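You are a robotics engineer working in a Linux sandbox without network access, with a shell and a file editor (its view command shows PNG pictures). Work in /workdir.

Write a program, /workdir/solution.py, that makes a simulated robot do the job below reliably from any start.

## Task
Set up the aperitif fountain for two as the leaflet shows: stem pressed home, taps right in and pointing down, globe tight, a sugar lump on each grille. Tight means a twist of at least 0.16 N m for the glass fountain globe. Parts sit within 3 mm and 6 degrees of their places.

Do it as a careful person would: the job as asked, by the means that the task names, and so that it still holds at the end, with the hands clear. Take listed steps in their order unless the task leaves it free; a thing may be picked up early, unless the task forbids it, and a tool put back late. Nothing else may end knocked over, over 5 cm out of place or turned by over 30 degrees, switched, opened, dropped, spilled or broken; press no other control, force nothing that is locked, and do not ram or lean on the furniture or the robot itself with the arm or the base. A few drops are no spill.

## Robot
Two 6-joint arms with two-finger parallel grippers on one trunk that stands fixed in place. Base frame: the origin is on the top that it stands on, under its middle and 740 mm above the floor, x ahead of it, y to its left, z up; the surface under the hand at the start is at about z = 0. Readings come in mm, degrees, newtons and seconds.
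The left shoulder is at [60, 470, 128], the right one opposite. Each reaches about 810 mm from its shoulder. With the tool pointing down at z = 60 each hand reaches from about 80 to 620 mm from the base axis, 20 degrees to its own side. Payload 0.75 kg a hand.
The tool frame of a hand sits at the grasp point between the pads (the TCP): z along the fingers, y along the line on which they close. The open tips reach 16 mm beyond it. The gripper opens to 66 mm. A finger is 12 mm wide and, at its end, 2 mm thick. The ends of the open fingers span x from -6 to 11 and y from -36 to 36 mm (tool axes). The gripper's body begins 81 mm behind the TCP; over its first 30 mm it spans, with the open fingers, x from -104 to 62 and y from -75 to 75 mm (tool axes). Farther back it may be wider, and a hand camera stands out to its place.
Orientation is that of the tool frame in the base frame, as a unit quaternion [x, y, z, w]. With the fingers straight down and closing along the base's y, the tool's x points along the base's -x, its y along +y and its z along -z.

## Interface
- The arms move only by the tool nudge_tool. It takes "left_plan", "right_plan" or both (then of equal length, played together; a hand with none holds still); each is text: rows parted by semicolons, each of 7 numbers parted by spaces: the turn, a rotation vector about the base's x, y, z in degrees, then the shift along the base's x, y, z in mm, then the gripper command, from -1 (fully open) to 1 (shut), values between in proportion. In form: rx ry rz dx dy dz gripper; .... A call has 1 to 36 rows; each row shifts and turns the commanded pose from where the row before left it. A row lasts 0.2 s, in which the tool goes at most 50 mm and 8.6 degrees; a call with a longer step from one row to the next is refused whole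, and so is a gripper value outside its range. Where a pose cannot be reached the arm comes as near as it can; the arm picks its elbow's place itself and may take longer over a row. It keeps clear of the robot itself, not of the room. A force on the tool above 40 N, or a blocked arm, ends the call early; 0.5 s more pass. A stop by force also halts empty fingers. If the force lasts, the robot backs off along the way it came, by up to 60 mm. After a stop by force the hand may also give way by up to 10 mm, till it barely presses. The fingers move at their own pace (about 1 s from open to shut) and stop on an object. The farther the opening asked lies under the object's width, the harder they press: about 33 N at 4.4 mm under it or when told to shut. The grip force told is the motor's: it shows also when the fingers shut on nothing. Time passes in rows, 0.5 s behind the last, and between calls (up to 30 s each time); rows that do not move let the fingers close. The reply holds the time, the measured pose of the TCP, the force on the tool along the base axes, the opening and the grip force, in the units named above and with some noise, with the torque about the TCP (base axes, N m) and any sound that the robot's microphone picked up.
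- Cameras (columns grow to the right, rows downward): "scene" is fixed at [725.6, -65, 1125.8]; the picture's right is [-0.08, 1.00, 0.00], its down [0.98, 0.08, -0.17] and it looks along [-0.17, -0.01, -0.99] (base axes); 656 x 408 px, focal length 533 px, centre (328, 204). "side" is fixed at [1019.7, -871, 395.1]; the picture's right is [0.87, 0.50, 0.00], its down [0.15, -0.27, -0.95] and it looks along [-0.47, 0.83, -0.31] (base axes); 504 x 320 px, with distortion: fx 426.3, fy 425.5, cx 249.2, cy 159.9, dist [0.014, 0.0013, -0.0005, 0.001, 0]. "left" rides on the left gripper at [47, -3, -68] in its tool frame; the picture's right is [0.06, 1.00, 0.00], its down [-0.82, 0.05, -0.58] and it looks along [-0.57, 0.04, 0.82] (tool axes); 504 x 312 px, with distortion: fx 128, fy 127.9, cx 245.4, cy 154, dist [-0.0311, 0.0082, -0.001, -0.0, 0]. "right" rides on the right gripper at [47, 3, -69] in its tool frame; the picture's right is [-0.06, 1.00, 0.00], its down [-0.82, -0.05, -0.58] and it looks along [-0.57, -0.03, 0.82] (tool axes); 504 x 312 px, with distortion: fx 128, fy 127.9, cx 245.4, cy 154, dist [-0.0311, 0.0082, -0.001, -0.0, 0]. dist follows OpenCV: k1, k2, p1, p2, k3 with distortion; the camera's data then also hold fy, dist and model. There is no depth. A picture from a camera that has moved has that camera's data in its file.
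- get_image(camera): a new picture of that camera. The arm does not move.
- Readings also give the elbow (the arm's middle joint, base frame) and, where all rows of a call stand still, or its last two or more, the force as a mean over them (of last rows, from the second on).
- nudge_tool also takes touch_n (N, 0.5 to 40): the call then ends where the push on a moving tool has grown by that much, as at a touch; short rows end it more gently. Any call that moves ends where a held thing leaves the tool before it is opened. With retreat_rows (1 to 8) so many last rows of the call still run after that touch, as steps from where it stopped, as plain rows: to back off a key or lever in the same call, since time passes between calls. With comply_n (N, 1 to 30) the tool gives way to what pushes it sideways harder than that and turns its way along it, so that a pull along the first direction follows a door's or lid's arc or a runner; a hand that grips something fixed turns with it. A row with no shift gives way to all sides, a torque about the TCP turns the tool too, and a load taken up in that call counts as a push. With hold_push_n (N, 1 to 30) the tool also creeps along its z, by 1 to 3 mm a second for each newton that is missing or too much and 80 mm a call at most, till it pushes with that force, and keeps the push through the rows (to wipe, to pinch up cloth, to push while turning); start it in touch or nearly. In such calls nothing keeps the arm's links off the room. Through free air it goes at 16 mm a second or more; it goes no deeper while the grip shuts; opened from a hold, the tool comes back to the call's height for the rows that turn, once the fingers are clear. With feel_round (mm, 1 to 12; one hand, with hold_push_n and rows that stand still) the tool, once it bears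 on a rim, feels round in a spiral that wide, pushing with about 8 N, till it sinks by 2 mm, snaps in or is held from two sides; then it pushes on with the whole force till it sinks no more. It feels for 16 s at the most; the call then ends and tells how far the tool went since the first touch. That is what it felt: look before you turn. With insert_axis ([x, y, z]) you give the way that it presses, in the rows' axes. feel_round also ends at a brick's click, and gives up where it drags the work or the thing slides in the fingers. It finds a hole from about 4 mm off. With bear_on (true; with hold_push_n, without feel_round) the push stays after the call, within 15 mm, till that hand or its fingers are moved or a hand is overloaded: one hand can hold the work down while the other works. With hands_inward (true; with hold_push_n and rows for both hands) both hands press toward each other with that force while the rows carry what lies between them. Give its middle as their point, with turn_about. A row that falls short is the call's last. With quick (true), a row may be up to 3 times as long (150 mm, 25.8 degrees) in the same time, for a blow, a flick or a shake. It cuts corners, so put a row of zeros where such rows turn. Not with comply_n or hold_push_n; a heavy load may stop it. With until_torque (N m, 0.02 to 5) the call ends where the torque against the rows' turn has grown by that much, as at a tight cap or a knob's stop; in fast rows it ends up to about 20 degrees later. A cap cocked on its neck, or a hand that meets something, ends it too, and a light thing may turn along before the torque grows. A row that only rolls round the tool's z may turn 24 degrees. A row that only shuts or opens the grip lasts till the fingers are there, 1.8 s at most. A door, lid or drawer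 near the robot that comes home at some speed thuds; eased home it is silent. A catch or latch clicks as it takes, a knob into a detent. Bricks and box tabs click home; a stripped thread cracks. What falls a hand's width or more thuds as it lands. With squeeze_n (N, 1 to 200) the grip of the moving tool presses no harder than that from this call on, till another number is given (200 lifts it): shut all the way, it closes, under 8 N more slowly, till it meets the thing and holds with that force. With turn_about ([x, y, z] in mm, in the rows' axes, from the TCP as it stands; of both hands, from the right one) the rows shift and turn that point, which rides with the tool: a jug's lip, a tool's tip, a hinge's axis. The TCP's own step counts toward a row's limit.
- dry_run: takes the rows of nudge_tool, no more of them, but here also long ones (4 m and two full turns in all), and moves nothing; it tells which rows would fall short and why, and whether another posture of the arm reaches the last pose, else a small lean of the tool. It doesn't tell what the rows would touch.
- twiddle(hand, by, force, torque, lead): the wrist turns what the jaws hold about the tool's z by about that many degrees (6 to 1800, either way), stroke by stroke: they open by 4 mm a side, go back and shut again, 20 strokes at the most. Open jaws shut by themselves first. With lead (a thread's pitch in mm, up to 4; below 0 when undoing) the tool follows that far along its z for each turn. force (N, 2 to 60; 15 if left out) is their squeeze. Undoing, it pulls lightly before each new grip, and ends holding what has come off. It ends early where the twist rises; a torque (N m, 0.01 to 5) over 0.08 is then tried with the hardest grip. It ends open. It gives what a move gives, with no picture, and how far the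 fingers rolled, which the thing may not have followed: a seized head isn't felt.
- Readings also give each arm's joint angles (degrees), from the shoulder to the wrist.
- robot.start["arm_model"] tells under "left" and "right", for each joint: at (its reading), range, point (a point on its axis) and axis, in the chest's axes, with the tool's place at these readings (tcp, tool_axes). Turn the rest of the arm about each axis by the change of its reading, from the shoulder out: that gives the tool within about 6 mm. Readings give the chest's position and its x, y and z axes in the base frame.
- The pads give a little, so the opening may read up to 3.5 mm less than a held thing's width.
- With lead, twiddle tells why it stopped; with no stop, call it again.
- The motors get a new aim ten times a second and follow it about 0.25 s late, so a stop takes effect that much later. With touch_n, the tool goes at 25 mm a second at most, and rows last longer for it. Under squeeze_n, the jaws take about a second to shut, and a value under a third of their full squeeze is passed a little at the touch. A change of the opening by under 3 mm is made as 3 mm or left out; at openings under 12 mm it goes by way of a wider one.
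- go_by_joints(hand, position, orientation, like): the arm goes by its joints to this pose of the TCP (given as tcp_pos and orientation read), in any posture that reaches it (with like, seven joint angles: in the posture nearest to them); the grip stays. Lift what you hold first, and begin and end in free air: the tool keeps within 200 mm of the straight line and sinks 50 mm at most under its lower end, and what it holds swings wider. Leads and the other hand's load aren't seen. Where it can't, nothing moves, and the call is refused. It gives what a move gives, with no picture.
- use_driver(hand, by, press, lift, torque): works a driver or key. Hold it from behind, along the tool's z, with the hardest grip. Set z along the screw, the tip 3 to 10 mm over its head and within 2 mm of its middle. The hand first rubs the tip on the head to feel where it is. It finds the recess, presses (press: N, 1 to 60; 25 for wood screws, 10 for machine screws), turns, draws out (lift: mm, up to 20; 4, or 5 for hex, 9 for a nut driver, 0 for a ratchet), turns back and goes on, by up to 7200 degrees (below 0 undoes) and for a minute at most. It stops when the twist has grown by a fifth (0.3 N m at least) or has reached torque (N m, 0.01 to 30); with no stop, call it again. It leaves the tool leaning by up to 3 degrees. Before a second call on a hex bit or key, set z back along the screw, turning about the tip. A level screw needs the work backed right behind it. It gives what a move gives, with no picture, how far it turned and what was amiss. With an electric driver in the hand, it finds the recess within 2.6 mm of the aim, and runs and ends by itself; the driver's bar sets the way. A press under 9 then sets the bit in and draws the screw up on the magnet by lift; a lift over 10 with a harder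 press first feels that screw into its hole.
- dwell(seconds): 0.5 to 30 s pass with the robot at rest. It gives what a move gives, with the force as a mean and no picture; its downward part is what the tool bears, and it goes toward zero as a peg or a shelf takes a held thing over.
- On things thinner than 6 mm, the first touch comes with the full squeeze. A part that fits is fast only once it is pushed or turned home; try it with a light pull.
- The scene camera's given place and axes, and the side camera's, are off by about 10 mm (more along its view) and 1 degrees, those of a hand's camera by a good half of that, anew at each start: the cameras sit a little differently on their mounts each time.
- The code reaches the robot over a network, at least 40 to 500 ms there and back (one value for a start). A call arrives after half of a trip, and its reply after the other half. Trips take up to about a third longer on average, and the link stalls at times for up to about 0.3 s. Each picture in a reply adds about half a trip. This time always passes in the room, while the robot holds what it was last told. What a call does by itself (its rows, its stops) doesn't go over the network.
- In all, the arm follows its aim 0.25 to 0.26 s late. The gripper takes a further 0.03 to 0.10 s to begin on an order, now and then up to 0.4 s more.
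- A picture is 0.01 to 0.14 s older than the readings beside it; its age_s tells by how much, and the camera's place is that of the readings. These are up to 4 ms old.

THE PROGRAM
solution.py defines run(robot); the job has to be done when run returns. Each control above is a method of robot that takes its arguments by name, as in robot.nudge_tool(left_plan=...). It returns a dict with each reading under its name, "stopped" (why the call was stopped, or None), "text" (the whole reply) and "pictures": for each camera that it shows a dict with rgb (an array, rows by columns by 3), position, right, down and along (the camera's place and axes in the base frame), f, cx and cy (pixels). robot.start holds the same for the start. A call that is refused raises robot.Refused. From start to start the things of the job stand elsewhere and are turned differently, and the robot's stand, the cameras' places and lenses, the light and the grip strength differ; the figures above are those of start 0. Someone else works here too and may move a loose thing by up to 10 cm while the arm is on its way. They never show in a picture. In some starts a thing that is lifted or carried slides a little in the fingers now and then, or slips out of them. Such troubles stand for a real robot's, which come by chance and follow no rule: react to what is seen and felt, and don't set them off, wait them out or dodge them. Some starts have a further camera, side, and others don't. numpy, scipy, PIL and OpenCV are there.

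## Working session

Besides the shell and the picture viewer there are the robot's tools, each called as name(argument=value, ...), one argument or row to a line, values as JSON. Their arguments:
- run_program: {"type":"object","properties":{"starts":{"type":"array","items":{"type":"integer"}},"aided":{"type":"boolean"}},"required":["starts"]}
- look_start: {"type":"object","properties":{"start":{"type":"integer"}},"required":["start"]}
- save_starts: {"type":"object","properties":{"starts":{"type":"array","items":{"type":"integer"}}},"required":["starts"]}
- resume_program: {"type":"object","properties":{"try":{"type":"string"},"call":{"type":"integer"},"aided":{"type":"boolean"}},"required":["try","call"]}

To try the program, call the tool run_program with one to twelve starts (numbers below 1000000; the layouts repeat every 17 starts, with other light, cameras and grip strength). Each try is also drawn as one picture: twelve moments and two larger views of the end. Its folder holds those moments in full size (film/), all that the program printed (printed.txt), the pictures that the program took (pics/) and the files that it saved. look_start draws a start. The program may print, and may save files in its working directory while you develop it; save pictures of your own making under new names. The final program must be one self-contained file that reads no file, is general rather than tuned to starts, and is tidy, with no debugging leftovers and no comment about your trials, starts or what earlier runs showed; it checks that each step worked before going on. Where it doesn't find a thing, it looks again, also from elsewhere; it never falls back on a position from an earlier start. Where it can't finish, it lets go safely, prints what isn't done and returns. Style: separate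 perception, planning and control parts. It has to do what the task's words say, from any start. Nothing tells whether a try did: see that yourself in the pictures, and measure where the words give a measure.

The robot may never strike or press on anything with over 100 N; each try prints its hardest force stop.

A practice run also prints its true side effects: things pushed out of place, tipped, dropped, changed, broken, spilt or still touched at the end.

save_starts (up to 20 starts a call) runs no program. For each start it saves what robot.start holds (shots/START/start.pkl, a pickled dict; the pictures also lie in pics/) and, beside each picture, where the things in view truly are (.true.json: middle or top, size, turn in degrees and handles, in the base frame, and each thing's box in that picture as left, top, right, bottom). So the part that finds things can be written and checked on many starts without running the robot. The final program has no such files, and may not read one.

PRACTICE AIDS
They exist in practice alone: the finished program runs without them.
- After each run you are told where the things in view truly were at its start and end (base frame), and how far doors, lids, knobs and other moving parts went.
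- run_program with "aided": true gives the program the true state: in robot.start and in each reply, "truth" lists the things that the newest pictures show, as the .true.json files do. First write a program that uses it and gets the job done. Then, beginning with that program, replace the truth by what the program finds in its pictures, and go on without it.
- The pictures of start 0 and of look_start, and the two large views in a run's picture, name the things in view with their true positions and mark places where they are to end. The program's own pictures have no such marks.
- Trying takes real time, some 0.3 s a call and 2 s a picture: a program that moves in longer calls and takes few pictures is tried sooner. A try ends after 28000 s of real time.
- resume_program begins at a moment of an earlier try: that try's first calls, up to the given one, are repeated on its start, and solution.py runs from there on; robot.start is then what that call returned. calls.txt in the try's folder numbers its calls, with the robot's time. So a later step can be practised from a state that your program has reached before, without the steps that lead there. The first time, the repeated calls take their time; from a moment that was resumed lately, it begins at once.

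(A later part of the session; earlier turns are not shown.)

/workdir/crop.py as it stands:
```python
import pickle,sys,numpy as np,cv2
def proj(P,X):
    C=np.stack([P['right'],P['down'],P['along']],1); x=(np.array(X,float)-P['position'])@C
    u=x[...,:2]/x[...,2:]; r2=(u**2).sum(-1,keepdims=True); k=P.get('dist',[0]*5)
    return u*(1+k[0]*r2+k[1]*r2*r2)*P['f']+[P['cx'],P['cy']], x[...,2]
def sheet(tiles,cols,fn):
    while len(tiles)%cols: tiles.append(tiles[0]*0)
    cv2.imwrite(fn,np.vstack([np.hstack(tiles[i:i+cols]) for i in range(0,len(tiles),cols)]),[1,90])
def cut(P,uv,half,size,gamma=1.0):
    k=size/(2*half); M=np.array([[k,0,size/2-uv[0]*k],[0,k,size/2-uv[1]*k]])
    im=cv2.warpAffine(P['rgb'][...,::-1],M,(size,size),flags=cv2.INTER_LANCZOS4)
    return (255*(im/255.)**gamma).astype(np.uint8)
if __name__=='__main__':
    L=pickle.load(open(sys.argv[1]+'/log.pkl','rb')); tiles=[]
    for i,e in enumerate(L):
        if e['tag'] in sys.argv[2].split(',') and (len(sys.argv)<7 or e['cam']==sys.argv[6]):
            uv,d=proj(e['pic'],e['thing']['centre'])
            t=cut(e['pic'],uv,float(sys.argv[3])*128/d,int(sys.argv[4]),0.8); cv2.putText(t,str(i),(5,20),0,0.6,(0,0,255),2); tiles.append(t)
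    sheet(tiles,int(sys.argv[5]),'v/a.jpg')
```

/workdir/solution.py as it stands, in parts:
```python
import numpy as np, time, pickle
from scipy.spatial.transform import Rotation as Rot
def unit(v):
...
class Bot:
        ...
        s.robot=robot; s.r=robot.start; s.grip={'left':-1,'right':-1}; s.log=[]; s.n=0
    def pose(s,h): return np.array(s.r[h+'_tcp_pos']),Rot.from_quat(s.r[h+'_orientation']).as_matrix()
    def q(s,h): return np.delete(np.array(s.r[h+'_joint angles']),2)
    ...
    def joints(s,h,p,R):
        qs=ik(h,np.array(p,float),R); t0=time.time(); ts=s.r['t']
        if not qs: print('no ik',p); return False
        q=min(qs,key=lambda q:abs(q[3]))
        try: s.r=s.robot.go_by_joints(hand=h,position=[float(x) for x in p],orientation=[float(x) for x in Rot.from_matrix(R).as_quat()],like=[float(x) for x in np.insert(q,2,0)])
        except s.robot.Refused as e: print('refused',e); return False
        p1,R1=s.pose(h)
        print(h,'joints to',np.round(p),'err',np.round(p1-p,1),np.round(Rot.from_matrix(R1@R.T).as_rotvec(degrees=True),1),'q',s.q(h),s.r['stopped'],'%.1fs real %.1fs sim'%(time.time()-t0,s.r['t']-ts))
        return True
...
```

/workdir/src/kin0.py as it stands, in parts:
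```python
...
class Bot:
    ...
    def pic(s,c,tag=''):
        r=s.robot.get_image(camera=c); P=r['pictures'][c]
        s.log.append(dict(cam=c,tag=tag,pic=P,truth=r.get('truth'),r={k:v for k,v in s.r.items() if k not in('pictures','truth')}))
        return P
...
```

```bash
cd /workdir; python3 - <<'EOF'
from crop import *
L=pickle.load(open('/workdir/runs/007_start0/log.pkl','rb'))
print([(i,e['cam'],e['tag'],e['r']['right_finger_gap']) for i,e in enumerate(L)])
t=[]
for i in (0,3):
    im=L[i]['pic']['rgb'][100:,:,::-1]; im=(255*(np.clip(im/110.,0,1))**0.8).astype(np.uint8)
    im=cv2.resize(im,None,fx=3,fy=3,interpolation=cv2.INTER_CUBIC)
    for x in range(0,504,50): cv2.putText(im,str(x),(x*3,12),0,0.4,(0,0,255),1); cv2.line(im,(x*3,0),(x*3,8),(0,0,255))
    for y in range(100,312,25): cv2.putText(im,str(y),(0,(y-100)*3),0,0.4,(0,0,255),1)
    t.append(im)
sheet(t,1,'v/a.jpg')
EOF
```

```text
[(0, 'right', 'finger', 66.1), (1, 'right', 'finger', 50.2), (2, 'right', 'finger', 33.1), (3, 'right', 'finger', 17.1), (4, 'right', 'finger', 6.1), (5, 'right', 'finger', 0.0), (6, 'right', 'finger', 66.1), (7, 'left', 'finger', 66.1), (8, 'left', 'finger', 66.1), (9, 'left', 'finger', 66.1), (10, 'left', 'finger', 66.1), (11, 'left', 'finger', 66.1), (12, 'left', 'finger', 66.1), (13, 'left', 'finger', 66.1), (14, 'left', 'other', 66.1), (15, 'side', 'other', 66.1), (16, 'left', 'other', 66.1), (17, 'side', 'other', 66.1), (18, 'left', 'other', 66.1), (19, 'side', 'other', 66.1), (20, 'left', 'other', 66.1), (21, 'side', 'other', 66.1), (22, 'left', 'other', 66.1), (23, 'side', 'other', 66.1), (24, 'left', 'other', 66.1), (25, 'side', 'other', 66.1), (26, 'left', 'other', 66.1), (27, 'side', 'other', 66.1)]
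```

View /workdir/v/a.jpg

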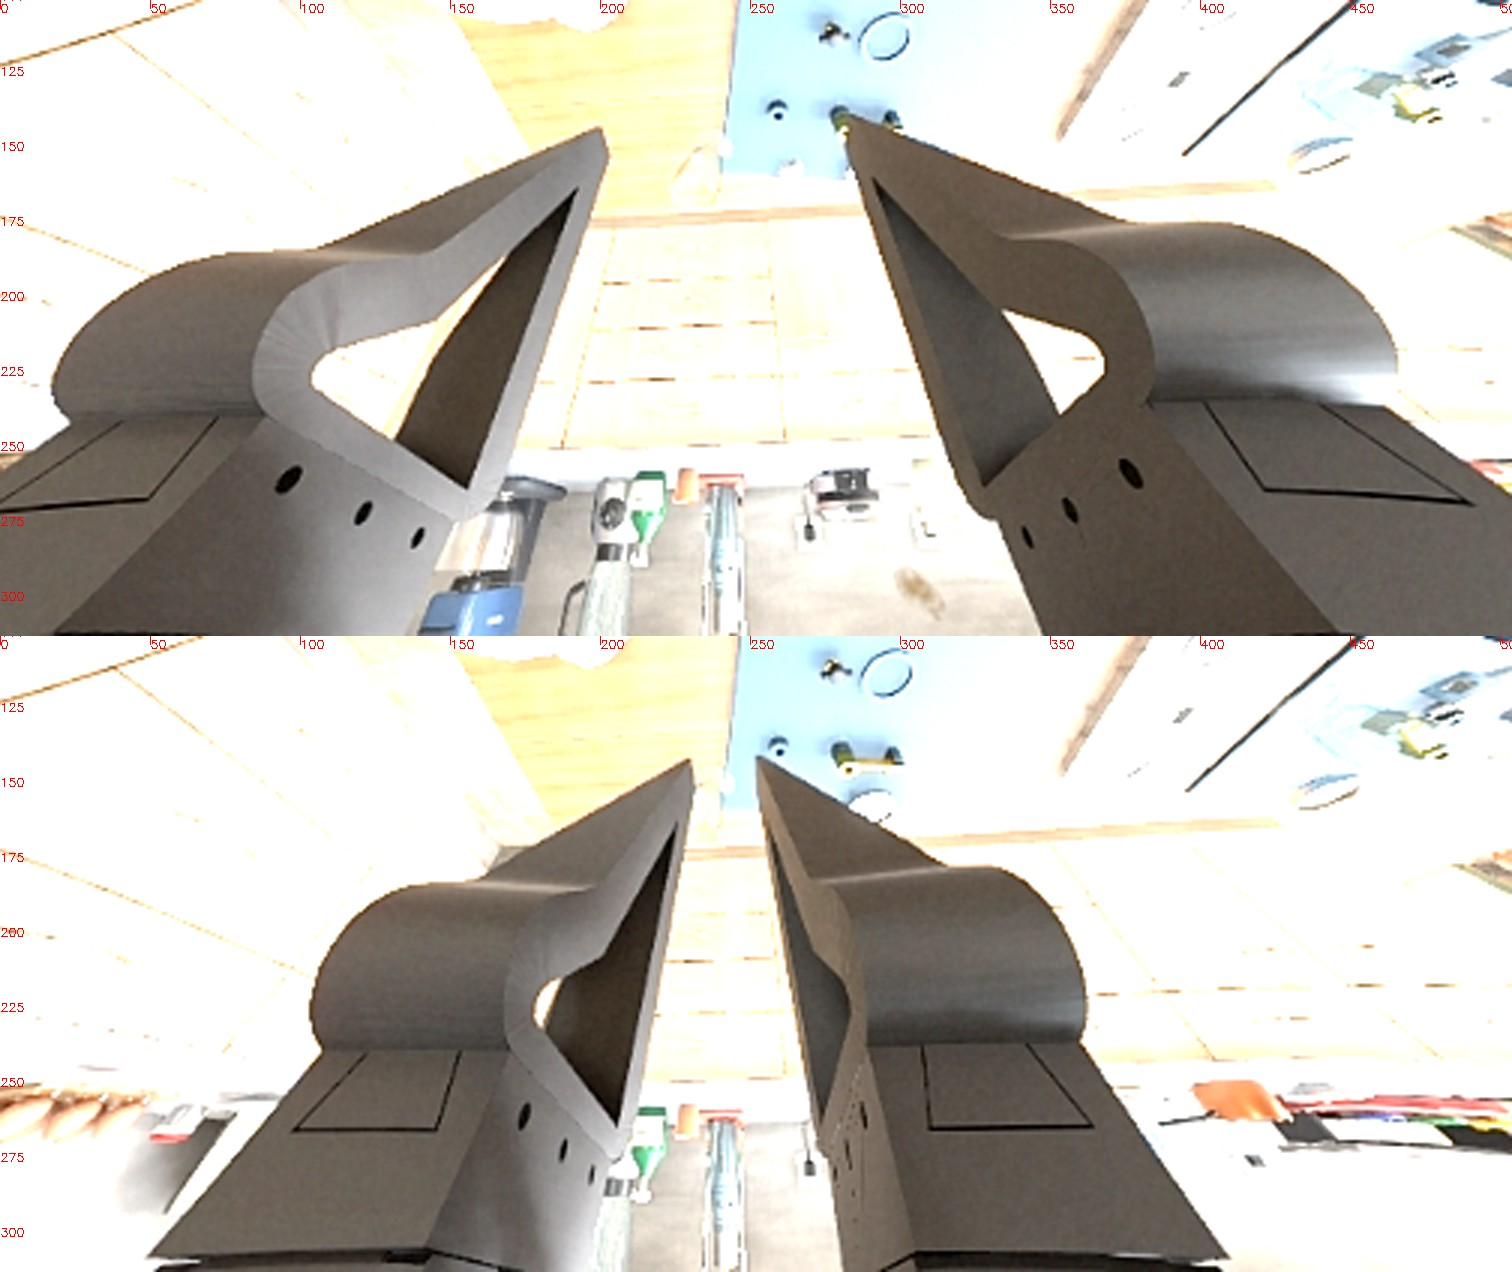

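```bash
cd /workdir; python3 - <<'EOF'
from crop import *
L=pickle.load(open('/workdir/runs/007_start0/log.pkl','rb'))
t=[]
for i in (14,18,22,24):
    im=L[i]['pic']['rgb'][:,60:440,::-1][::-1,::-1]; im=(255*(np.clip(im/200.,0,1))**0.6).astype(np.uint8)
    t.append(cv2.resize(im,(487,400),interpolation=cv2.INTER_CUBIC))
for i in (17,21):
    uv,_=proj(L[i]['pic'],[440,-80,320]); t.append(cv2.resize(cut(L[i]['pic'],uv,75,487,0.6),(487,487))[40:440])
sheet(t,3,'v/a.jpg')
for s in range(0,17):
    d=pickle.load(open(f'shots/{s}/start.pkl','rb')); o=[]
    for h in('left','right'):
        im=d['pictures'][h]['rgb'].astype(float).max(2); m=(cv2.GaussianBlur(im,(0,0),0.6)<62).astype(np.uint8)
        n,lab=cv2.connectedComponents(m); r=[]
        for seed,sg in(((280,90),1),((280,410),-1)):
            ys,xs=np.nonzero((lab==lab[seed])&(np.arange(312)[:,None]<200)&(sg*(np.arange(504)-245)<0))
            if len(xs): j=np.argmax(sg*xs-ys); r.append((int(xs[j]),int(ys[j])))
        o.append(r)
    print(s,o)
EOF
```

```text
0 [[(199, 139), (288, 144)], [(199, 143), (283, 139)]]
1 [[(204, 129), (309, 136)], [(244, 0), (304, 133)]]
2 [[(201, 133), (292, 137)], [(207, 138), (294, 133)]]
3 [[(196, 137), (246, 0)], [(207, 137), (295, 132)]]
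4 [[(190, 123), (295, 128)], [(196, 130), (284, 124)]]
5 [[(196, 129), (282, 134)], [(186, 136), (284, 130)]]
6 [[(192, 130), (283, 135)], [(197, 142), (285, 135)]]
7 [[(206, 126), (302, 153)], [(244, 0), (311, 153)]]
8 [[(244, 0), (297, 131)], [(191, 130), (290, 125)]]
9 [[(191, 131), (290, 136)], [(201, 134), (290, 129)]]
10 [[(197, 135), (294, 141)], [(204, 126), (298, 120)]]
11 [[(244, 0), (246, 0)], [(200, 130), (286, 123)]]
12 [[(200, 121), (277, 135)], [(196, 132), (294, 126)]]
13 [[(197, 130), (288, 133)], [(191, 135), (302, 129)]]
14 [[(190, 155), (284, 141)], [(194, 134), (286, 131)]]
15 [[(244, 0), (297, 130)], [(194, 131), (298, 122)]]
16 [[(196, 129), (288, 134)], [(204, 133), (290, 129)]]
```

View /workdir/v/a.jpg

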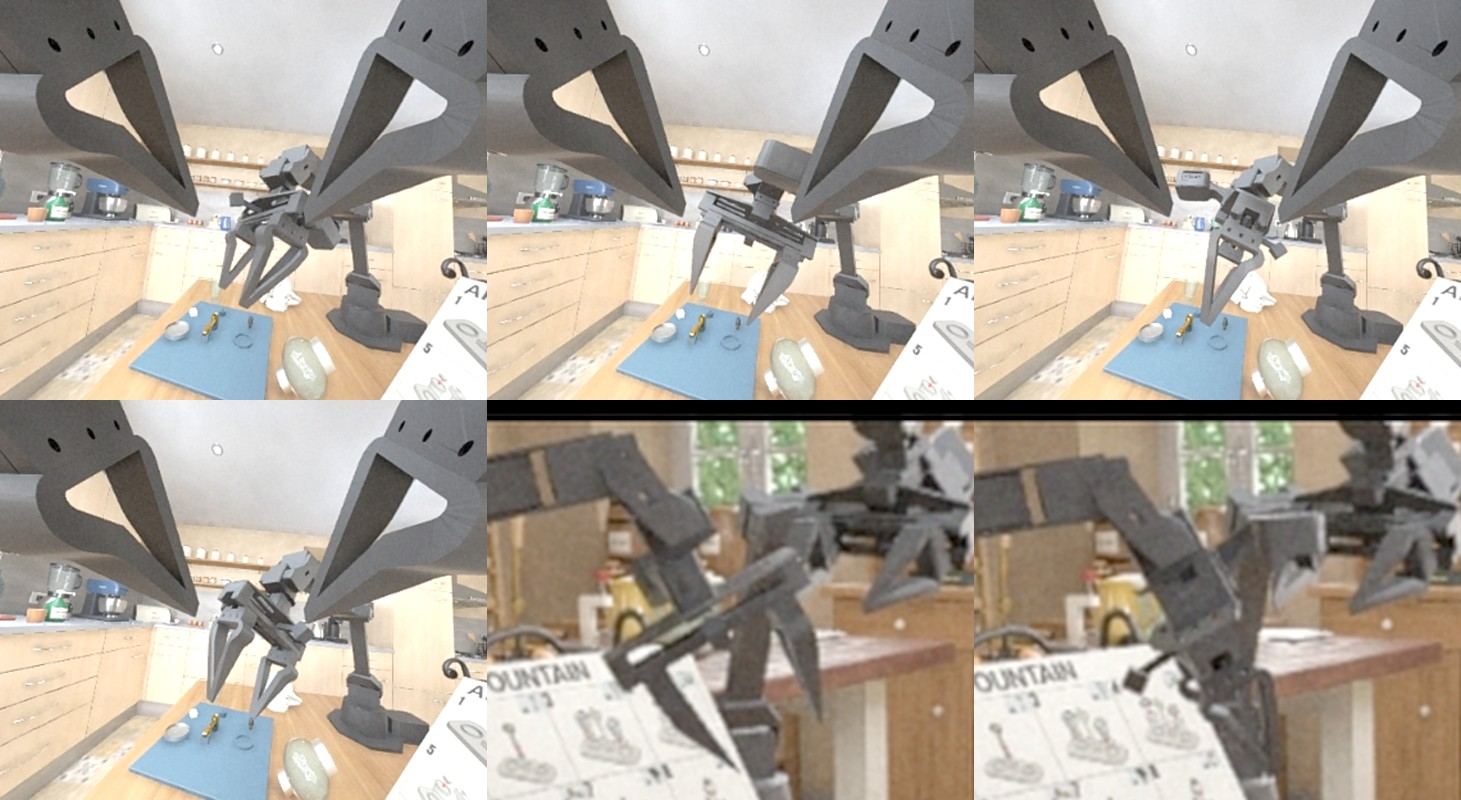

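```bash
cd /workdir
cat > src/01_geometry.py <<'EOF'
"""Sets up the aperitif fountain in the order of its leaflet.

Stem, glasses, grilles, sugar lumps, taps, keys and globe are put on the plinth one after the
other. The file has four parts:

  models      the arms, the grippers and the parts, as geometry
  perception  finds the parts and keeps track of them and of the hands' true places
  planning    chooses grips, postures and paths that reach and that touch nothing
  control     moves the soft arms exactly, and does and checks the steps of the job

Lengths are in mm, angles in degrees unless a name says otherwise, poses are 4 x 4 matrices.
"""
import itertools

import cv2
import numpy as np
from scipy.spatial.transform import Rotation

# ======================================================================================
# Models
# ======================================================================================

X, Y, Z = np.eye(3)
RAD = np.pi / 180


def unit(v):
    v = np.asarray(v, float)
    return v / np.maximum(np.linalg.norm(v, axis=-1, keepdims=True), 1e-12)


def norm(v):
    return np.linalg.norm(v, axis=-1)


def shift(v):
    """The pose, or poses, that shift by v."""
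    v = np.asarray(v, float)
    pose = np.tile(np.eye(4), v.shape[:-1] + (1, 1))
    pose[..., :3, 3] = v
    return pose


def turn(axis, angle=1.0):
    """The pose, or poses, that turn about the origin by the rotation vector axis * angle."""
    vector = np.asarray(axis, float) * np.asarray(angle, float)[..., None]
    pose = shift(np.zeros_like(vector))
    matrices = Rotation.from_rotvec(vector.reshape(-1, 3), degrees=True).as_matrix()
    pose[..., :3, :3] = matrices.reshape(vector.shape + (3,))
    return pose


def turn_about(point, axis, angle=1.0):
    return shift(point) @ turn(axis, angle) @ shift(-np.asarray(point))


def frame(origin, z, x):
    """The pose at origin with that z axis, and its x axis as near to x as can be."""
    z = unit(z)
    y = unit(np.cross(z, x))
    pose = shift(np.broadcast_to(origin, y.shape))
    pose[..., :3, 0], pose[..., :3, 1], pose[..., :3, 2] = np.cross(y, z), y, z
    return pose


def inverse(pose):
    return np.linalg.inv(pose)


def place(pose):
    return pose[..., :3, 3]


def apply(pose, points):
    """Points moved by a pose; with many poses, all points by each of them."""
    points = np.asarray(points, float)
    if points.ndim == 1:
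        return pose[..., :3, :3] @ points + place(pose)
    return points @ np.swapaxes(pose[..., :3, :3], -1, -2) + place(pose)[..., None, :]


def rotation_vector(pose):
    matrices = pose[..., :3, :3]
    vectors = Rotation.from_matrix(matrices.reshape(-1, 3, 3)).as_rotvec(degrees=True)
    return vectors.reshape(matrices.shape[:-1])


def difference(a, b):
    """The shift and the turn, in outer axes, that lead from pose b to pose a."""
    return np.concatenate([place(a) - place(b), rotation_vector(a @ inverse(b))], -1)


def nudged(pose, step):
    """The pose shifted by step[:3] and turned about its own origin by step[3:], in outer axes."""
    step = np.asarray(step, float)
    moved = turn(step[..., 3:]) @ pose
    moved[..., :3, 3] = place(pose) + step[..., :3]
    return moved


def distance(a, b):
    """How far two poses are apart, in mm and in degrees."""
    d = difference(a, b)
    return norm(d[..., :3]), norm(d[..., 3:])


def angle_between(a, b):
    return np.arccos(np.clip((unit(a) * unit(b)).sum(-1), -1, 1)) / RAD


def heading(v):
    return np.arctan2(v[..., 1], v[..., 0]) / RAD


def twists(pose):
    """The motions of space (as speed at the origin and spin) of the six steps of nudged."""
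    return np.block([[np.eye(3), np.cross(place(pose), np.eye(3)).T * RAD],
                     [np.zeros((3, 3)), np.eye(3) * RAD]])


def carried(pose):
    """The matrix that takes motions of space from the axes of a pose to the outer axes."""
    r = pose[:3, :3]
    return np.block([[r, np.cross(place(pose), r.T).T], [np.zeros((3, 3)), r]])


EOF
cat > src/02_arm.py <<'EOF'
class Arm:
    """The six joints of one arm: waist, shoulder, elbow, forearm roll, wrist pitch, wrist roll."""

    def __init__(self, start, hand):
        model = start["arm_model"][hand]
        used = [i for i, axis in enumerate(model["axis"]) if norm(axis) > 0]
        points = np.array(model["point"])[used] + start["chest position"]
        tcp = np.add(model["tcp"], start["chest position"])
        self.hand = hand
        self.sense = np.sign(model["axis"][0][2])
        self.limits = np.array(model["range"])[used]
        self.shoulder = points[1]
        self.upper, self.fore = norm(points[2] - points[1]), norm(points[4] - points[2])
        self.tool = norm(tcp - points[4])
        self.bend = angle_between(points[2] - points[1], Z) - model["at"][used[1]]

    def links(self, q):
        """The poses of the six links, each on its joint's axis, and of the TCP."""
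        q = np.moveaxis(np.asarray(q, float), -1, 0)
        waist = shift(self.shoulder) @ turn(Z, self.sense * q[0])
        upper = waist @ turn(Y, q[1] + self.bend)
        elbow = upper @ shift(Z * self.upper) @ turn(Y, q[2] - self.bend)
        fore = elbow @ shift(Z * self.fore) @ turn(Z, self.sense * q[3])
        wrist = fore @ turn(Y, q[4])
        hand = wrist @ turn(Z, self.sense * q[5])
        return waist, upper, elbow, fore, wrist, hand, hand @ shift(Z * self.tool)

    def tcp(self, q):
        return self.links(q)[-1]

    def joint_twists(self, q):
        """The motion of space for one degree of each joint, as columns."""
        axes = (self.sense * Z, Y, Y, self.sense * Z, Y, self.sense * Z)
        spins = np.array([link[:3, :3] @ axis for link, axis in zip(self.links(q), axes)])
        origins = np.array([place(link) for link in self.links(q)[:6]])
        return np.hstack([np.cross(origins, spins), spins]).T * RAD

    def solve(self, poses):
        """Both postures (wrist bent down, wrist bent up) for each pose; NaN where there is none."""
        wrist = place(poses) - poses[..., :3, 2] * self.tool - self.shoulder
        span = norm(wrist)
        reached = span < self.upper + self.fore
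        slope = angle_between(wrist, Z)

        def corner(near, far):
            return np.arccos(np.clip((near ** 2 + span ** 2 - far ** 2) / (2 * near * span), -1, 1)) / RAD

        waist = heading(wrist)
        shoulder = slope - corner(self.upper, self.fore) - self.bend
        forearm = slope + corner(self.fore, self.upper)
        m = np.swapaxes(turn(Z, waist) @ turn(Y, forearm), -1, -2) @ poses
        postures = []
        for side in (1, -1):
            pitch = side * np.arccos(np.clip(m[..., 2, 2], -1, 1)) / RAD
            roll = np.arctan2(side * m[..., 1, 2], side * m[..., 0, 2]) / RAD
            spin = np.arctan2(side * m[..., 2, 1], -side * m[..., 2, 0]) / RAD
            q = np.stack([self.sense * waist, shoulder, forearm - shoulder,
                          self.sense * roll, pitch, self.sense * spin], -1)
            inside = reached & np.all((q > self.limits[:, 0]) & (q < self.limits[:, 1]), -1)
            postures.append(np.where(inside[..., None], q, np.nan))
        return np.stack(postures)

    def nearest(self, poses, like):
        """For each pose the posture that is nearest to like."""
        both = self.solve(poses)
        apart = np.nan_to_num(np.abs(both - like).sum(-1), nan=np.inf)
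        return np.where((apart[0] <= apart[1])[..., None], both[0], both[1])


EOF
cat > src/03_shape.py <<'EOF'
def along(a, b, step):
    """Points spread evenly between a and b, without the ends."""
    count = sample_count(norm(np.subtract(b, a)), step)
    return np.add(a, np.outer((np.arange(count) + 0.5) / count, np.subtract(b, a)))


def sample_count(length, step):
    return max(1, int(round(length / step)))


def rectangle(length, width):
    return np.array([[1, 1], [-1, 1], [-1, -1], [1, -1]]) * [length / 2, width / 2]


def circle(radius, count):
    angles = (np.arange(count) + 0.5) * 2 * np.pi / count
    return radius * np.stack([np.cos(angles), np.sin(angles), np.zeros(count)], 1)


class Shape:
    """A rigid body as sharp edges and turned surfaces (to see it) and convex solids (to touch it)."""

    SIDES = 12

    def __init__(self, step):
        self.step = step
        self.rims = np.zeros((0, 4, 3))     # point, tangent and the normals of both faces
        self.limbs = np.zeros((0, 3, 3))    # centre, axis and (radius, normal outward, normal along)
        self.planes = np.zeros((0, self.SIDES + 2, 4))
        self.opaque = np.zeros(0, bool)
        self.corners = []

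    def edge(self, a, b, normal_a, normal_b, at=np.eye(4)):
        rows = [[p, unit(np.subtract(b, a)), unit(normal_a), unit(normal_b)] for p in along(a, b, self.step)]
        return self._add_rims(np.array(rows), at)

    def solid(self, corners, at=np.eye(4), opaque=True):
        """Adds the convex hull of some corners."""
        corners = apply(at, corners)
        planes = ConvexHull(corners).equations
        planes = planes[np.unique(planes.round(3), axis=0, return_index=True)[1]]
        width = max(len(planes), self.planes.shape[1])
        self.planes = np.concatenate([self.planes[:, np.arange(width) % self.planes.shape[1]],
                                      planes[None, np.arange(width) % len(planes)]])
        self.opaque = np.append(self.opaque, opaque)
        self.corners.append(corners)
        return self

    def prism(self, outline, low, high, at=np.eye(4)):
        """Adds an upright prism over a convex outline that runs anticlockwise."""
        ring = np.column_stack([outline, np.zeros(len(outline))])
        following = np.roll(ring, -1, 0)
        walls = unit(np.cross(following - ring, Z))
        for a, b, wall, before in zip(ring, following, walls, np.roll(walls, 1, 0)):
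            self.edge(a + low * Z, b + low * Z, wall, -Z, at).edge(a + high * Z, b + high * Z, wall, Z, at)
            if angle_between(wall, before) > 40:
                self.edge(a + low * Z, a + high * Z, wall, before, at)
        return self.solid(np.vstack([ring + low * Z, ring + high * Z]), at)

    def box(self, length, width, low, high, at=np.eye(4)):
        return self.prism(rectangle(length, width), low, high, at)

    def mouth(self, outline, at):
        """Adds the rim of a hole in a face; at is the hole's middle with z out of the face."""
        ring = np.column_stack([np.asarray(outline)[:, :2], np.zeros(len(outline))])
        for a, b in zip(ring, np.roll(ring, -1, 0)):
            self.edge(a, b, Z, Z, at)
        return self

    def turned(self, profile, at=np.eye(4), opaque=True):
        """Adds a body of revolution about z; the profile of (radius, z) runs up its outside."""
        profile = np.array(profile, float)
        runs = np.diff(profile, axis=0)
        normals = unit(np.stack([runs[:, 1], -runs[:, 0]], 1))
        for (radius, z), a, b in zip(profile[1:], normals, normals[1:]):
            if a @ b < np.cos(32 * RAD):
                out = circle(1, max(10, sample_count(2 * np.pi * radius, self.step)))
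                faces = [out * n[0] + Z * n[1] for n in (a, b)]
                self._add_rims(np.stack([out * radius + Z * z, np.cross(Z, out), *faces], 1), at)
        for a, b, normal in zip(profile, profile[1:], normals):
            if normal[0] > 0.01:
                rows = [[apply(at, Z * z), at[:3, 2], [radius, *normal]] for radius, z in along(a, b, self.step)]
                self.limbs = np.concatenate([self.limbs, rows])
                self.solid(np.vstack([circle(r, self.SIDES) + Z * z for r, z in (a, b)]), at, opaque)
        return self

    def _add_rims(self, rows, at):
        rows = rows @ at[:3, :3].T
        rows[:, 0] += place(at)
        self.rims = np.concatenate([self.rims, rows])
        return self

    def finish(self):
        corners = np.vstack(self.corners)
        self.middle = (corners.min(0) + corners.max(0)) / 2
        self.radius = norm(corners - self.middle).max()
        self.hull = corners[ConvexHull(corners).vertices]
        return self

    def clearance(self, points):
        """How far points in the shape's own axes lie outside it; never too much."""
        flat = points.reshape(-1, 3)
        heights = flat @ self.planes[..., :3].reshape(-1, 3).T + self.planes[..., 3].ravel()
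        return heights.reshape(len(flat), *self.planes.shape[:2]).max(2).min(1).reshape(points.shape[:-1])

    def hides(self, eye, points, slack=0.35):
        """Which points, in the shape's own axes, it hides from the eye."""
        planes = self.planes[self.opaque]
        if not len(planes) or not len(points):
            return np.zeros(len(points), bool)
        start = planes[..., :3] @ eye + planes[..., 3] + slack
        rate = ((points - eye) @ planes[..., :3].reshape(-1, 3).T).reshape(-1, *start.shape)
        crossing = -start / np.where(np.abs(rate) < 1e-9, 1e-9, rate)
        enter = np.where(rate <= -1e-9, crossing, 0).max(2)
        leave = np.where(rate > -1e-9, crossing, 1).min(2)
        return (enter < leave).any(1)

    def outline(self, eye):
        """The edges seen from an eye in the shape's own axes: points, tangents, which are contours."""
        point, tangent, face_a, face_b = np.moveaxis(self.rims, 1, 0)
        view = unit(eye - point)
        facing = np.stack([(face_a * view).sum(1), (face_b * view).sum(1)])
        shown = facing.max(0) > 0.05
        points, tangents, contours = [point[shown]], [tangent[shown]], [facing.min(0)[shown] < 0.05]
        centre, axis, (radius, outward, lengthwise) = self.limbs[:, 0], self.limbs[:, 1], self.limbs[:, 2].T
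        height = ((eye - centre) * axis).sum(1)
        radial = eye - centre - axis * height[:, None]
        cosine = (radius - lengthwise * height / outward) / np.maximum(norm(radial), 1e-6)
        shown = np.abs(cosine) < 0.97
        sine = np.sqrt(np.maximum(1 - cosine ** 2, 0))
        for side in (1, -1):
            out = unit(radial) * cosine[:, None] + np.cross(axis, unit(radial)) * side * sine[:, None]
            points.append((centre + out * radius[:, None])[shown])
            tangents.append((axis * outward[:, None] - out * lengthwise[:, None])[shown])
            contours.append(np.ones(shown.sum(), bool))
        points, tangents, contours = np.vstack(points), np.vstack(tangents), np.concatenate(contours)
        shown = ~self.hides(eye, points)
        return points[shown], tangents[shown], contours[shown]


EOF
sed -i 's/^from scipy.spatial.transform import Rotation/from scipy.spatial import ConvexHull\nfrom scipy.spatial.transform import Rotation/' src/01_geometry.py
cat > src/05_picture.py <<'EOF'
# ======================================================================================
# Perception
# ======================================================================================

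class Picture:
    """One picture with its lens, and the edges in it."""

    ORIENTATIONS = 8

    def __init__(self, camera, data):
        self.camera = camera
        self.rgb = np.asarray(data["rgb"], np.float32)
        self.size = np.array(self.rgb.shape[1::-1])
        self.focal = np.array([data["f"], data.get("fy", data["f"])])
        self.centre = np.array([data["cx"], data["cy"]]) - 0.5
        self.lens = np.asarray(data.get("dist", np.zeros(5)), float)
        self.pose = frame(data["position"], data["along"], data["right"])
        self.smooth = cv2.GaussianBlur(self.rgb, (0, 0), 0.6)
        self._responses = {}

    def pixels(self, points):
        """Where points given in the camera's axes appear; far outside for those behind it."""
        depth = np.maximum(points[..., 2], 1e-3)
        x, y = np.clip(points[..., 0] / depth, -4, 4), np.clip(points[..., 1] / depth, -4, 4)
        k1, k2, p1, p2, _ = self.lens
        r2 = x * x + y * y
        bent = 1 + r2 * (k1 + k2 * r2)
        u = x * bent + 2 * p1 * x * y + p2 * (r2 + 2 * x * x)
        v = y * bent + 2 * p2 * x * y + p1 * (r2 + 2 * y * y)
        return np.stack([u, v], -1) * self.focal + self.centre

    def project(self, points):
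        return self.pixels(apply(inverse(self.pose), points))

    def rays(self, pixels):
        """The directions, in outer axes, in which pixels look."""
        pixels = np.asarray(pixels, float)
        flat = (pixels - self.centre) / self.focal
        ones = np.ones(flat.shape[:-1] + (1,))
        for _ in range(6):
            flat = flat + 0.9 * (pixels - self.pixels(np.concatenate([flat, ones], -1))) / self.focal
        return unit(np.concatenate([flat, ones], -1)) @ self.pose[:3, :3].T

    def on_plane(self, pixels, z):
        rays = self.rays(pixels)
        return place(self.pose) + rays * ((z - self.pose[2, 3]) / np.minimum(rays[..., 2:], -1e-3))

    def inside(self, pixels, margin=3):
        return np.all((pixels > margin) & (pixels < self.size - 1 - margin), -1)

    def sample(self, image, pixels):
        """An image's values at pixels of any shape."""
        flat = pixels.reshape(-1, 2).astype(np.float32)
        grid = np.resize(flat, (len(flat) // 512 + 1, 512, 2))
        values = cv2.remap(image, grid, None, cv2.INTER_LINEAR, borderMode=cv2.BORDER_REPLICATE)
        return values.reshape(-1, *image.shape[2:])[:len(flat)].reshape(pixels.shape[:-1] + image.shape[2:])

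    def edges_across(self, pixels, normals, reach, count=4):
        """The strongest edges across each pixel: their offsets along its normal, and their strengths."""
        steps = np.arange(-reach - 1, reach + 1.01, 0.5)
        sideways = np.stack([-normals[:, 1], normals[:, 0]], 1)
        line = pixels[:, None] + steps[:, None] * normals[:, None]
        before, middle, after = (self.sample(self.smooth, line + s * sideways[:, None]) for s in (-1, 0, 1))
        profile = (before + middle + after) / 3
        slope = norm(profile[:, 2:] - profile[:, :-2])
        askew = norm(after - before)[:, 1:-1] / 2
        left, peak, right = slope[:, :-2], slope[:, 1:-1], slope[:, 2:]
        strength = np.where((peak >= left) & (peak > right), peak - 1.2 * askew[:, 1:-1], 0)
        offsets = steps[2:-2] + 0.25 * (right - left) / np.maximum(2 * peak - left - right, 1e-3)
        best = np.argsort(-strength, 1)[:, :count]
        return np.take_along_axis(offsets, best, 1), np.maximum(np.take_along_axis(strength, best, 1), 0)

    def response(self, spread):
        """For each orientation and pixel, how sure it is that such an edge lies within spread of it."""
        if spread not in self._responses:
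            if spread == 0:
                dx, dy = (cv2.Sobel(self.smooth, cv2.CV_32F, *order, scale=0.125) for order in ((1, 0), (0, 1)))
                angles = np.arange(self.ORIENTATIONS) * np.pi / self.ORIENTATIONS
                slopes = np.stack([norm(dx * np.cos(a) + dy * np.sin(a)) for a in angles]).astype(np.float32)
                clear = np.maximum(slopes - 1.5 * np.roll(slopes, self.ORIENTATIONS // 2, 0) - 1.5, 0)
                maps = clear / (clear + 6)
            else:
                disc = cv2.getStructuringElement(cv2.MORPH_ELLIPSE, (2 * spread + 1,) * 2)
                maps = np.stack([cv2.GaussianBlur(cv2.dilate(m, disc), (0, 0), 0.6 * spread) for m in self.response(0)])
            maps[:, [0, -1]] = maps[:, :, [0, -1]] = maps.mean()
            self._responses[spread] = maps
        return self._responses[spread]

    def respond(self, pixels, normals, spread):
        """The response at pixels to edges with those normals."""
        bins = np.round(heading(normals) / 180 * self.ORIENTATIONS).astype(int) % self.ORIENTATIONS
        u, v = np.moveaxis(np.clip(pixels + 0.5, 0, self.size - 1).astype(int), -1, 0)
        return self.response(spread)[bins, v, u]


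class Edges:
    """The edges that a body should show in a picture, and those found near them."""

    def __init__(self, picture, shape, pose, blockers=(), spacing=2.0):
        eye = place(picture.pose)
        self.picture = picture
        points, tangents, contours = shape.outline(apply(inverse(pose), eye))
        local, points, tangents = points, apply(pose, points), tangents @ pose[:3, :3].T
        pixels = picture.project(points)
        runs = (picture.project(points + 0.1 * tangents) - pixels) / 0.1
        lengths = norm(runs) * shape.step
        keep = picture.inside(pixels) & (np.cumsum(np.minimum(lengths / spacing, 1)) % 1 < lengths / spacing)
        for other, at in blockers:
            middle = apply(at, other.middle) - eye
            rays = points - eye
            nearest = rays * np.clip(rays @ middle / (rays * rays).sum(1), 0, 1)[:, None]
            test = keep & (norm(nearest - middle) < other.radius)
            keep[test] = ~other.hides(apply(inverse(at), eye), apply(inverse(at), points[test]), slack=0.1)
        self.local, self.pixels, self.contours = local[keep], pixels[keep], contours[keep]
        self.normals = unit(runs[keep] @ [[0, 1], [-1, 0]])
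        self.count = keep.sum()

    def search(self, reach):
        self.offsets, self.strengths = self.picture.edges_across(self.pixels, self.normals, reach)
        return self

    def measure(self, pose, width):
        """Residuals in pixels, their weights, and their change with the body's motion (as rows)."""
        points = apply(pose, self.local)
        probes = self.picture.project(np.vstack([points + 0.05 * d for d in (0 * X, X, Y, Z)]))
        across = ((probes.reshape(4, -1, 2) - self.pixels) * self.normals).sum(2)
        pull = (across[1:] - across[0]).T / 0.05
        misses = self.offsets - across[0][:, None]
        trust = self.strengths ** 2 / (self.strengths ** 2 + 36)
        merit = trust * np.sqrt(self.strengths) * np.exp(-0.5 * (misses / width) ** 2)
        rows, best = np.arange(self.count), merit.argmax(1)
        residuals = misses[rows, best]
        weights = trust[rows, best] / (1 + (residuals / width) ** 2) ** 2 * np.where(self.contours, 1, 0.6)
        return residuals, weights, np.hstack([pull, np.cross(points, pull)])


EOF
cat > dev.py <<'EOF'
import glob,pickle,sys,time,json,os
for _f in sorted(glob.glob('/workdir/src/[0-9][0-9]_*.py')): exec(compile(open(_f).read(),_f,'exec'))
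np.set_printoptions(precision=2,suppress=True,linewidth=200)
def load(p): return pickle.load(open(p,'rb'))
def start_of(s): return load(f'/workdir/shots/{s}/start.pkl')
def sheet(tiles,cols,fn='/workdir/v/a.jpg'):
    tiles=list(tiles)
    while len(tiles)%cols: tiles.append(tiles[0]*0)
    cv2.imwrite(fn,np.vstack([np.hstack(tiles[i:i+cols]) for i in range(0,len(tiles),cols)]),[1,88])
def zoom(P,uv,half,size,marks=(),gamma=0.85,label=''):
    size=np.broadcast_to(size,2); k=size[0]/(2*half); M=np.array([[k,0,size[0]/2-uv[0]*k],[0,k,size[1]/2-uv[1]*k]])
    im=cv2.warpAffine(P.rgb[...,::-1],M,tuple(int(s) for s in size),flags=cv2.INTER_CUBIC)
    im=np.ascontiguousarray((255*(np.clip(im,0,255)/255.)**gamma).astype(np.uint8))
    for pts,col in marks:
        for p in np.asarray(pts).reshape(-1,2)@M[:,:2].T+M[:,2]:
            if np.all(np.abs(p)<5000): cv2.circle(im,(int(p[0]*16),int(p[1]*16)),18,col,-1,cv2.LINE_AA,4)
    cv2.putText(im,str(label),(4,16),0,0.5,(0,0,255),1)
    return im
def tcp_read(r,h):
    T=shift(r[h+'_tcp_pos']); T[:3,:3]=Rotation.from_quat(r[h+'_orientation']).as_matrix(); return T
EOF
cat > /tmp/t.py <<'EOF'
exec(open('/workdir/dev.py').read())
from scipy.optimize import least_squares
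L=load('/workdir/runs/007_start0/log.pkl')
P=Picture('right',L[0]['pic']); M=inverse(tcp_read(L[0]['r'],'right'))@P.pose; print(M)
f=lambda x,y,o=0:(x/3-0.33,(y-o)/3+100-0.33)
obs={'tip':[(601,127),(846,115),(689,758),(757,755)],'tip2':[(608,155),None,(693,790),None],'apex':[(577,190),(874,179),(677,823),None],'bottom':[(467,487),(984,486),(616,1125),None],
'h1':[(289,479),(1131,473),(524,1115),(864,1114)],'h2':[(363,512),(1071,510),(563,1150),None],'h3':[(418,537),(1027,536),(591,1174),None],'crease':[(258,414),(1151,402),(508,1050),(868,1046)],
'outer':[(70,420),(1386,406),(323,1050),(1083,1043)],'knee':[(432,254),(1002,238),(598,890),(819,882)],'kneeo':[(315,250),(1120,222),(478,881),(944,867)],'base':[(468,519),(996,519),(618,1160),None]}
def res(x):
    C=shift([0,x[0],0])@turn_about(place(M),[x[1],0,x[2]])@M; out=[]
    for i,(k,o) in enumerate(obs.items()):
        p=x[3+3*i:6+3*i]
        for j,uv in enumerate(o):
            if uv is None: continue
            s=(-1,1)[j%2]; g=(66.1,17.1)[j//2]
            out+=list(P.pixels(apply(inverse(C),[p[0],s*(g/2+p[1]),p[2]]))-f(*uv,636*(j//2)))
    return out
r=least_squares(res,np.r_[0,0,0,np.tile([10,0,-20.],len(obs))]); print(r.x[:3],np.std(r.fun))
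for i,k in enumerate(obs): print(k,r.x[3+3*i:6+3*i])
x=r.x; P.pose=shift([0,x[0],0])@turn_about(place(M),[x[1],0,x[2]])@M
def onin(uv,t=0):
    d=P.rays(np.array(f(*uv))); e=place(P.pose); return e+d*(-33.05-t-e[1])/d[1]
print('inner outline'); 
for uv in [(601,127),(608,155),(560,300),(500,490),(490,508),(468,519),(440,600),(258,414),(252,370),(265,315),(300,280),(350,262),(432,254),(520,188)]: print(uv,onin(uv))
print('window')
for uv in [(577,190),(467,487),(325,400),(310,378),(330,348),(380,333),(437,320)]: print(uv,onin(uv))
EOF
python3 /tmp/t.py
```

```text
[[ -0.06  -0.82  -0.57  45.86]
 [  1.    -0.05  -0.04   4.3 ]
 [ -0.    -0.57   0.82 -68.44]
 [  0.     0.     0.     1.  ]]
[ 2.45  0.54 -0.49] 0.5049101288140555
tip [-4.55  0.46 22.78]
tip2 [-13.9    0.83  21.77]
apex [-10.98   2.51   3.02]
bottom [-29.5    7.71 -49.94]
h1 [  0.55   7.81 -56.61]
h2 [-11.64   7.95 -56.65]
h3 [-24.01   8.07 -56.62]
crease [  8.33   7.67 -53.79]
outer [  7.39  26.87 -53.54]
knee [  5.58   7.1  -31.97]
kneeo [  7.28  23.7  -31.65]
base [-33.58   8.2  -53.12]
inner outline
(601, 127) [ -3.78 -33.05  20.86]
(608, 155) [-12.41 -33.05  20.11]
(560, 300) [-19.8  -33.05 -21.69]
(500, 490) [-25.61 -33.05 -51.13]
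(490, 508) [-24.84 -33.05 -53.4 ]
(468, 519) [-20.51 -33.05 -55.48]
(440, 600) [-22.06 -33.05 -62.53]
(258, 414) [ 14.45 -33.05 -56.18]
(252, 370) [ 17.57 -33.05 -54.29]
(265, 315) [ 20.3  -33.05 -51.26]
(300, 280) [ 20.58 -33.05 -48.05]
(350, 262) [ 18.54 -33.05 -44.31]
(432, 254) [ 11.65 -33.05 -37.2 ]
(520, 188) [  6.45 -33.05 -17.8 ]
window
(577, 190) [ -7.67 -33.05  -1.13]
(467, 487) [-17.06 -33.05 -52.92]
(325, 400) [ 10.29 -33.05 -53.46]
(310, 378) [ 13.08 -33.05 -52.82]
(330, 348) [ 13.63 -33.05 -50.37]
(380, 333) [ 10.25 -33.05 -46.87]
(437, 320) [  4.67 -33.05 -41.79]
```

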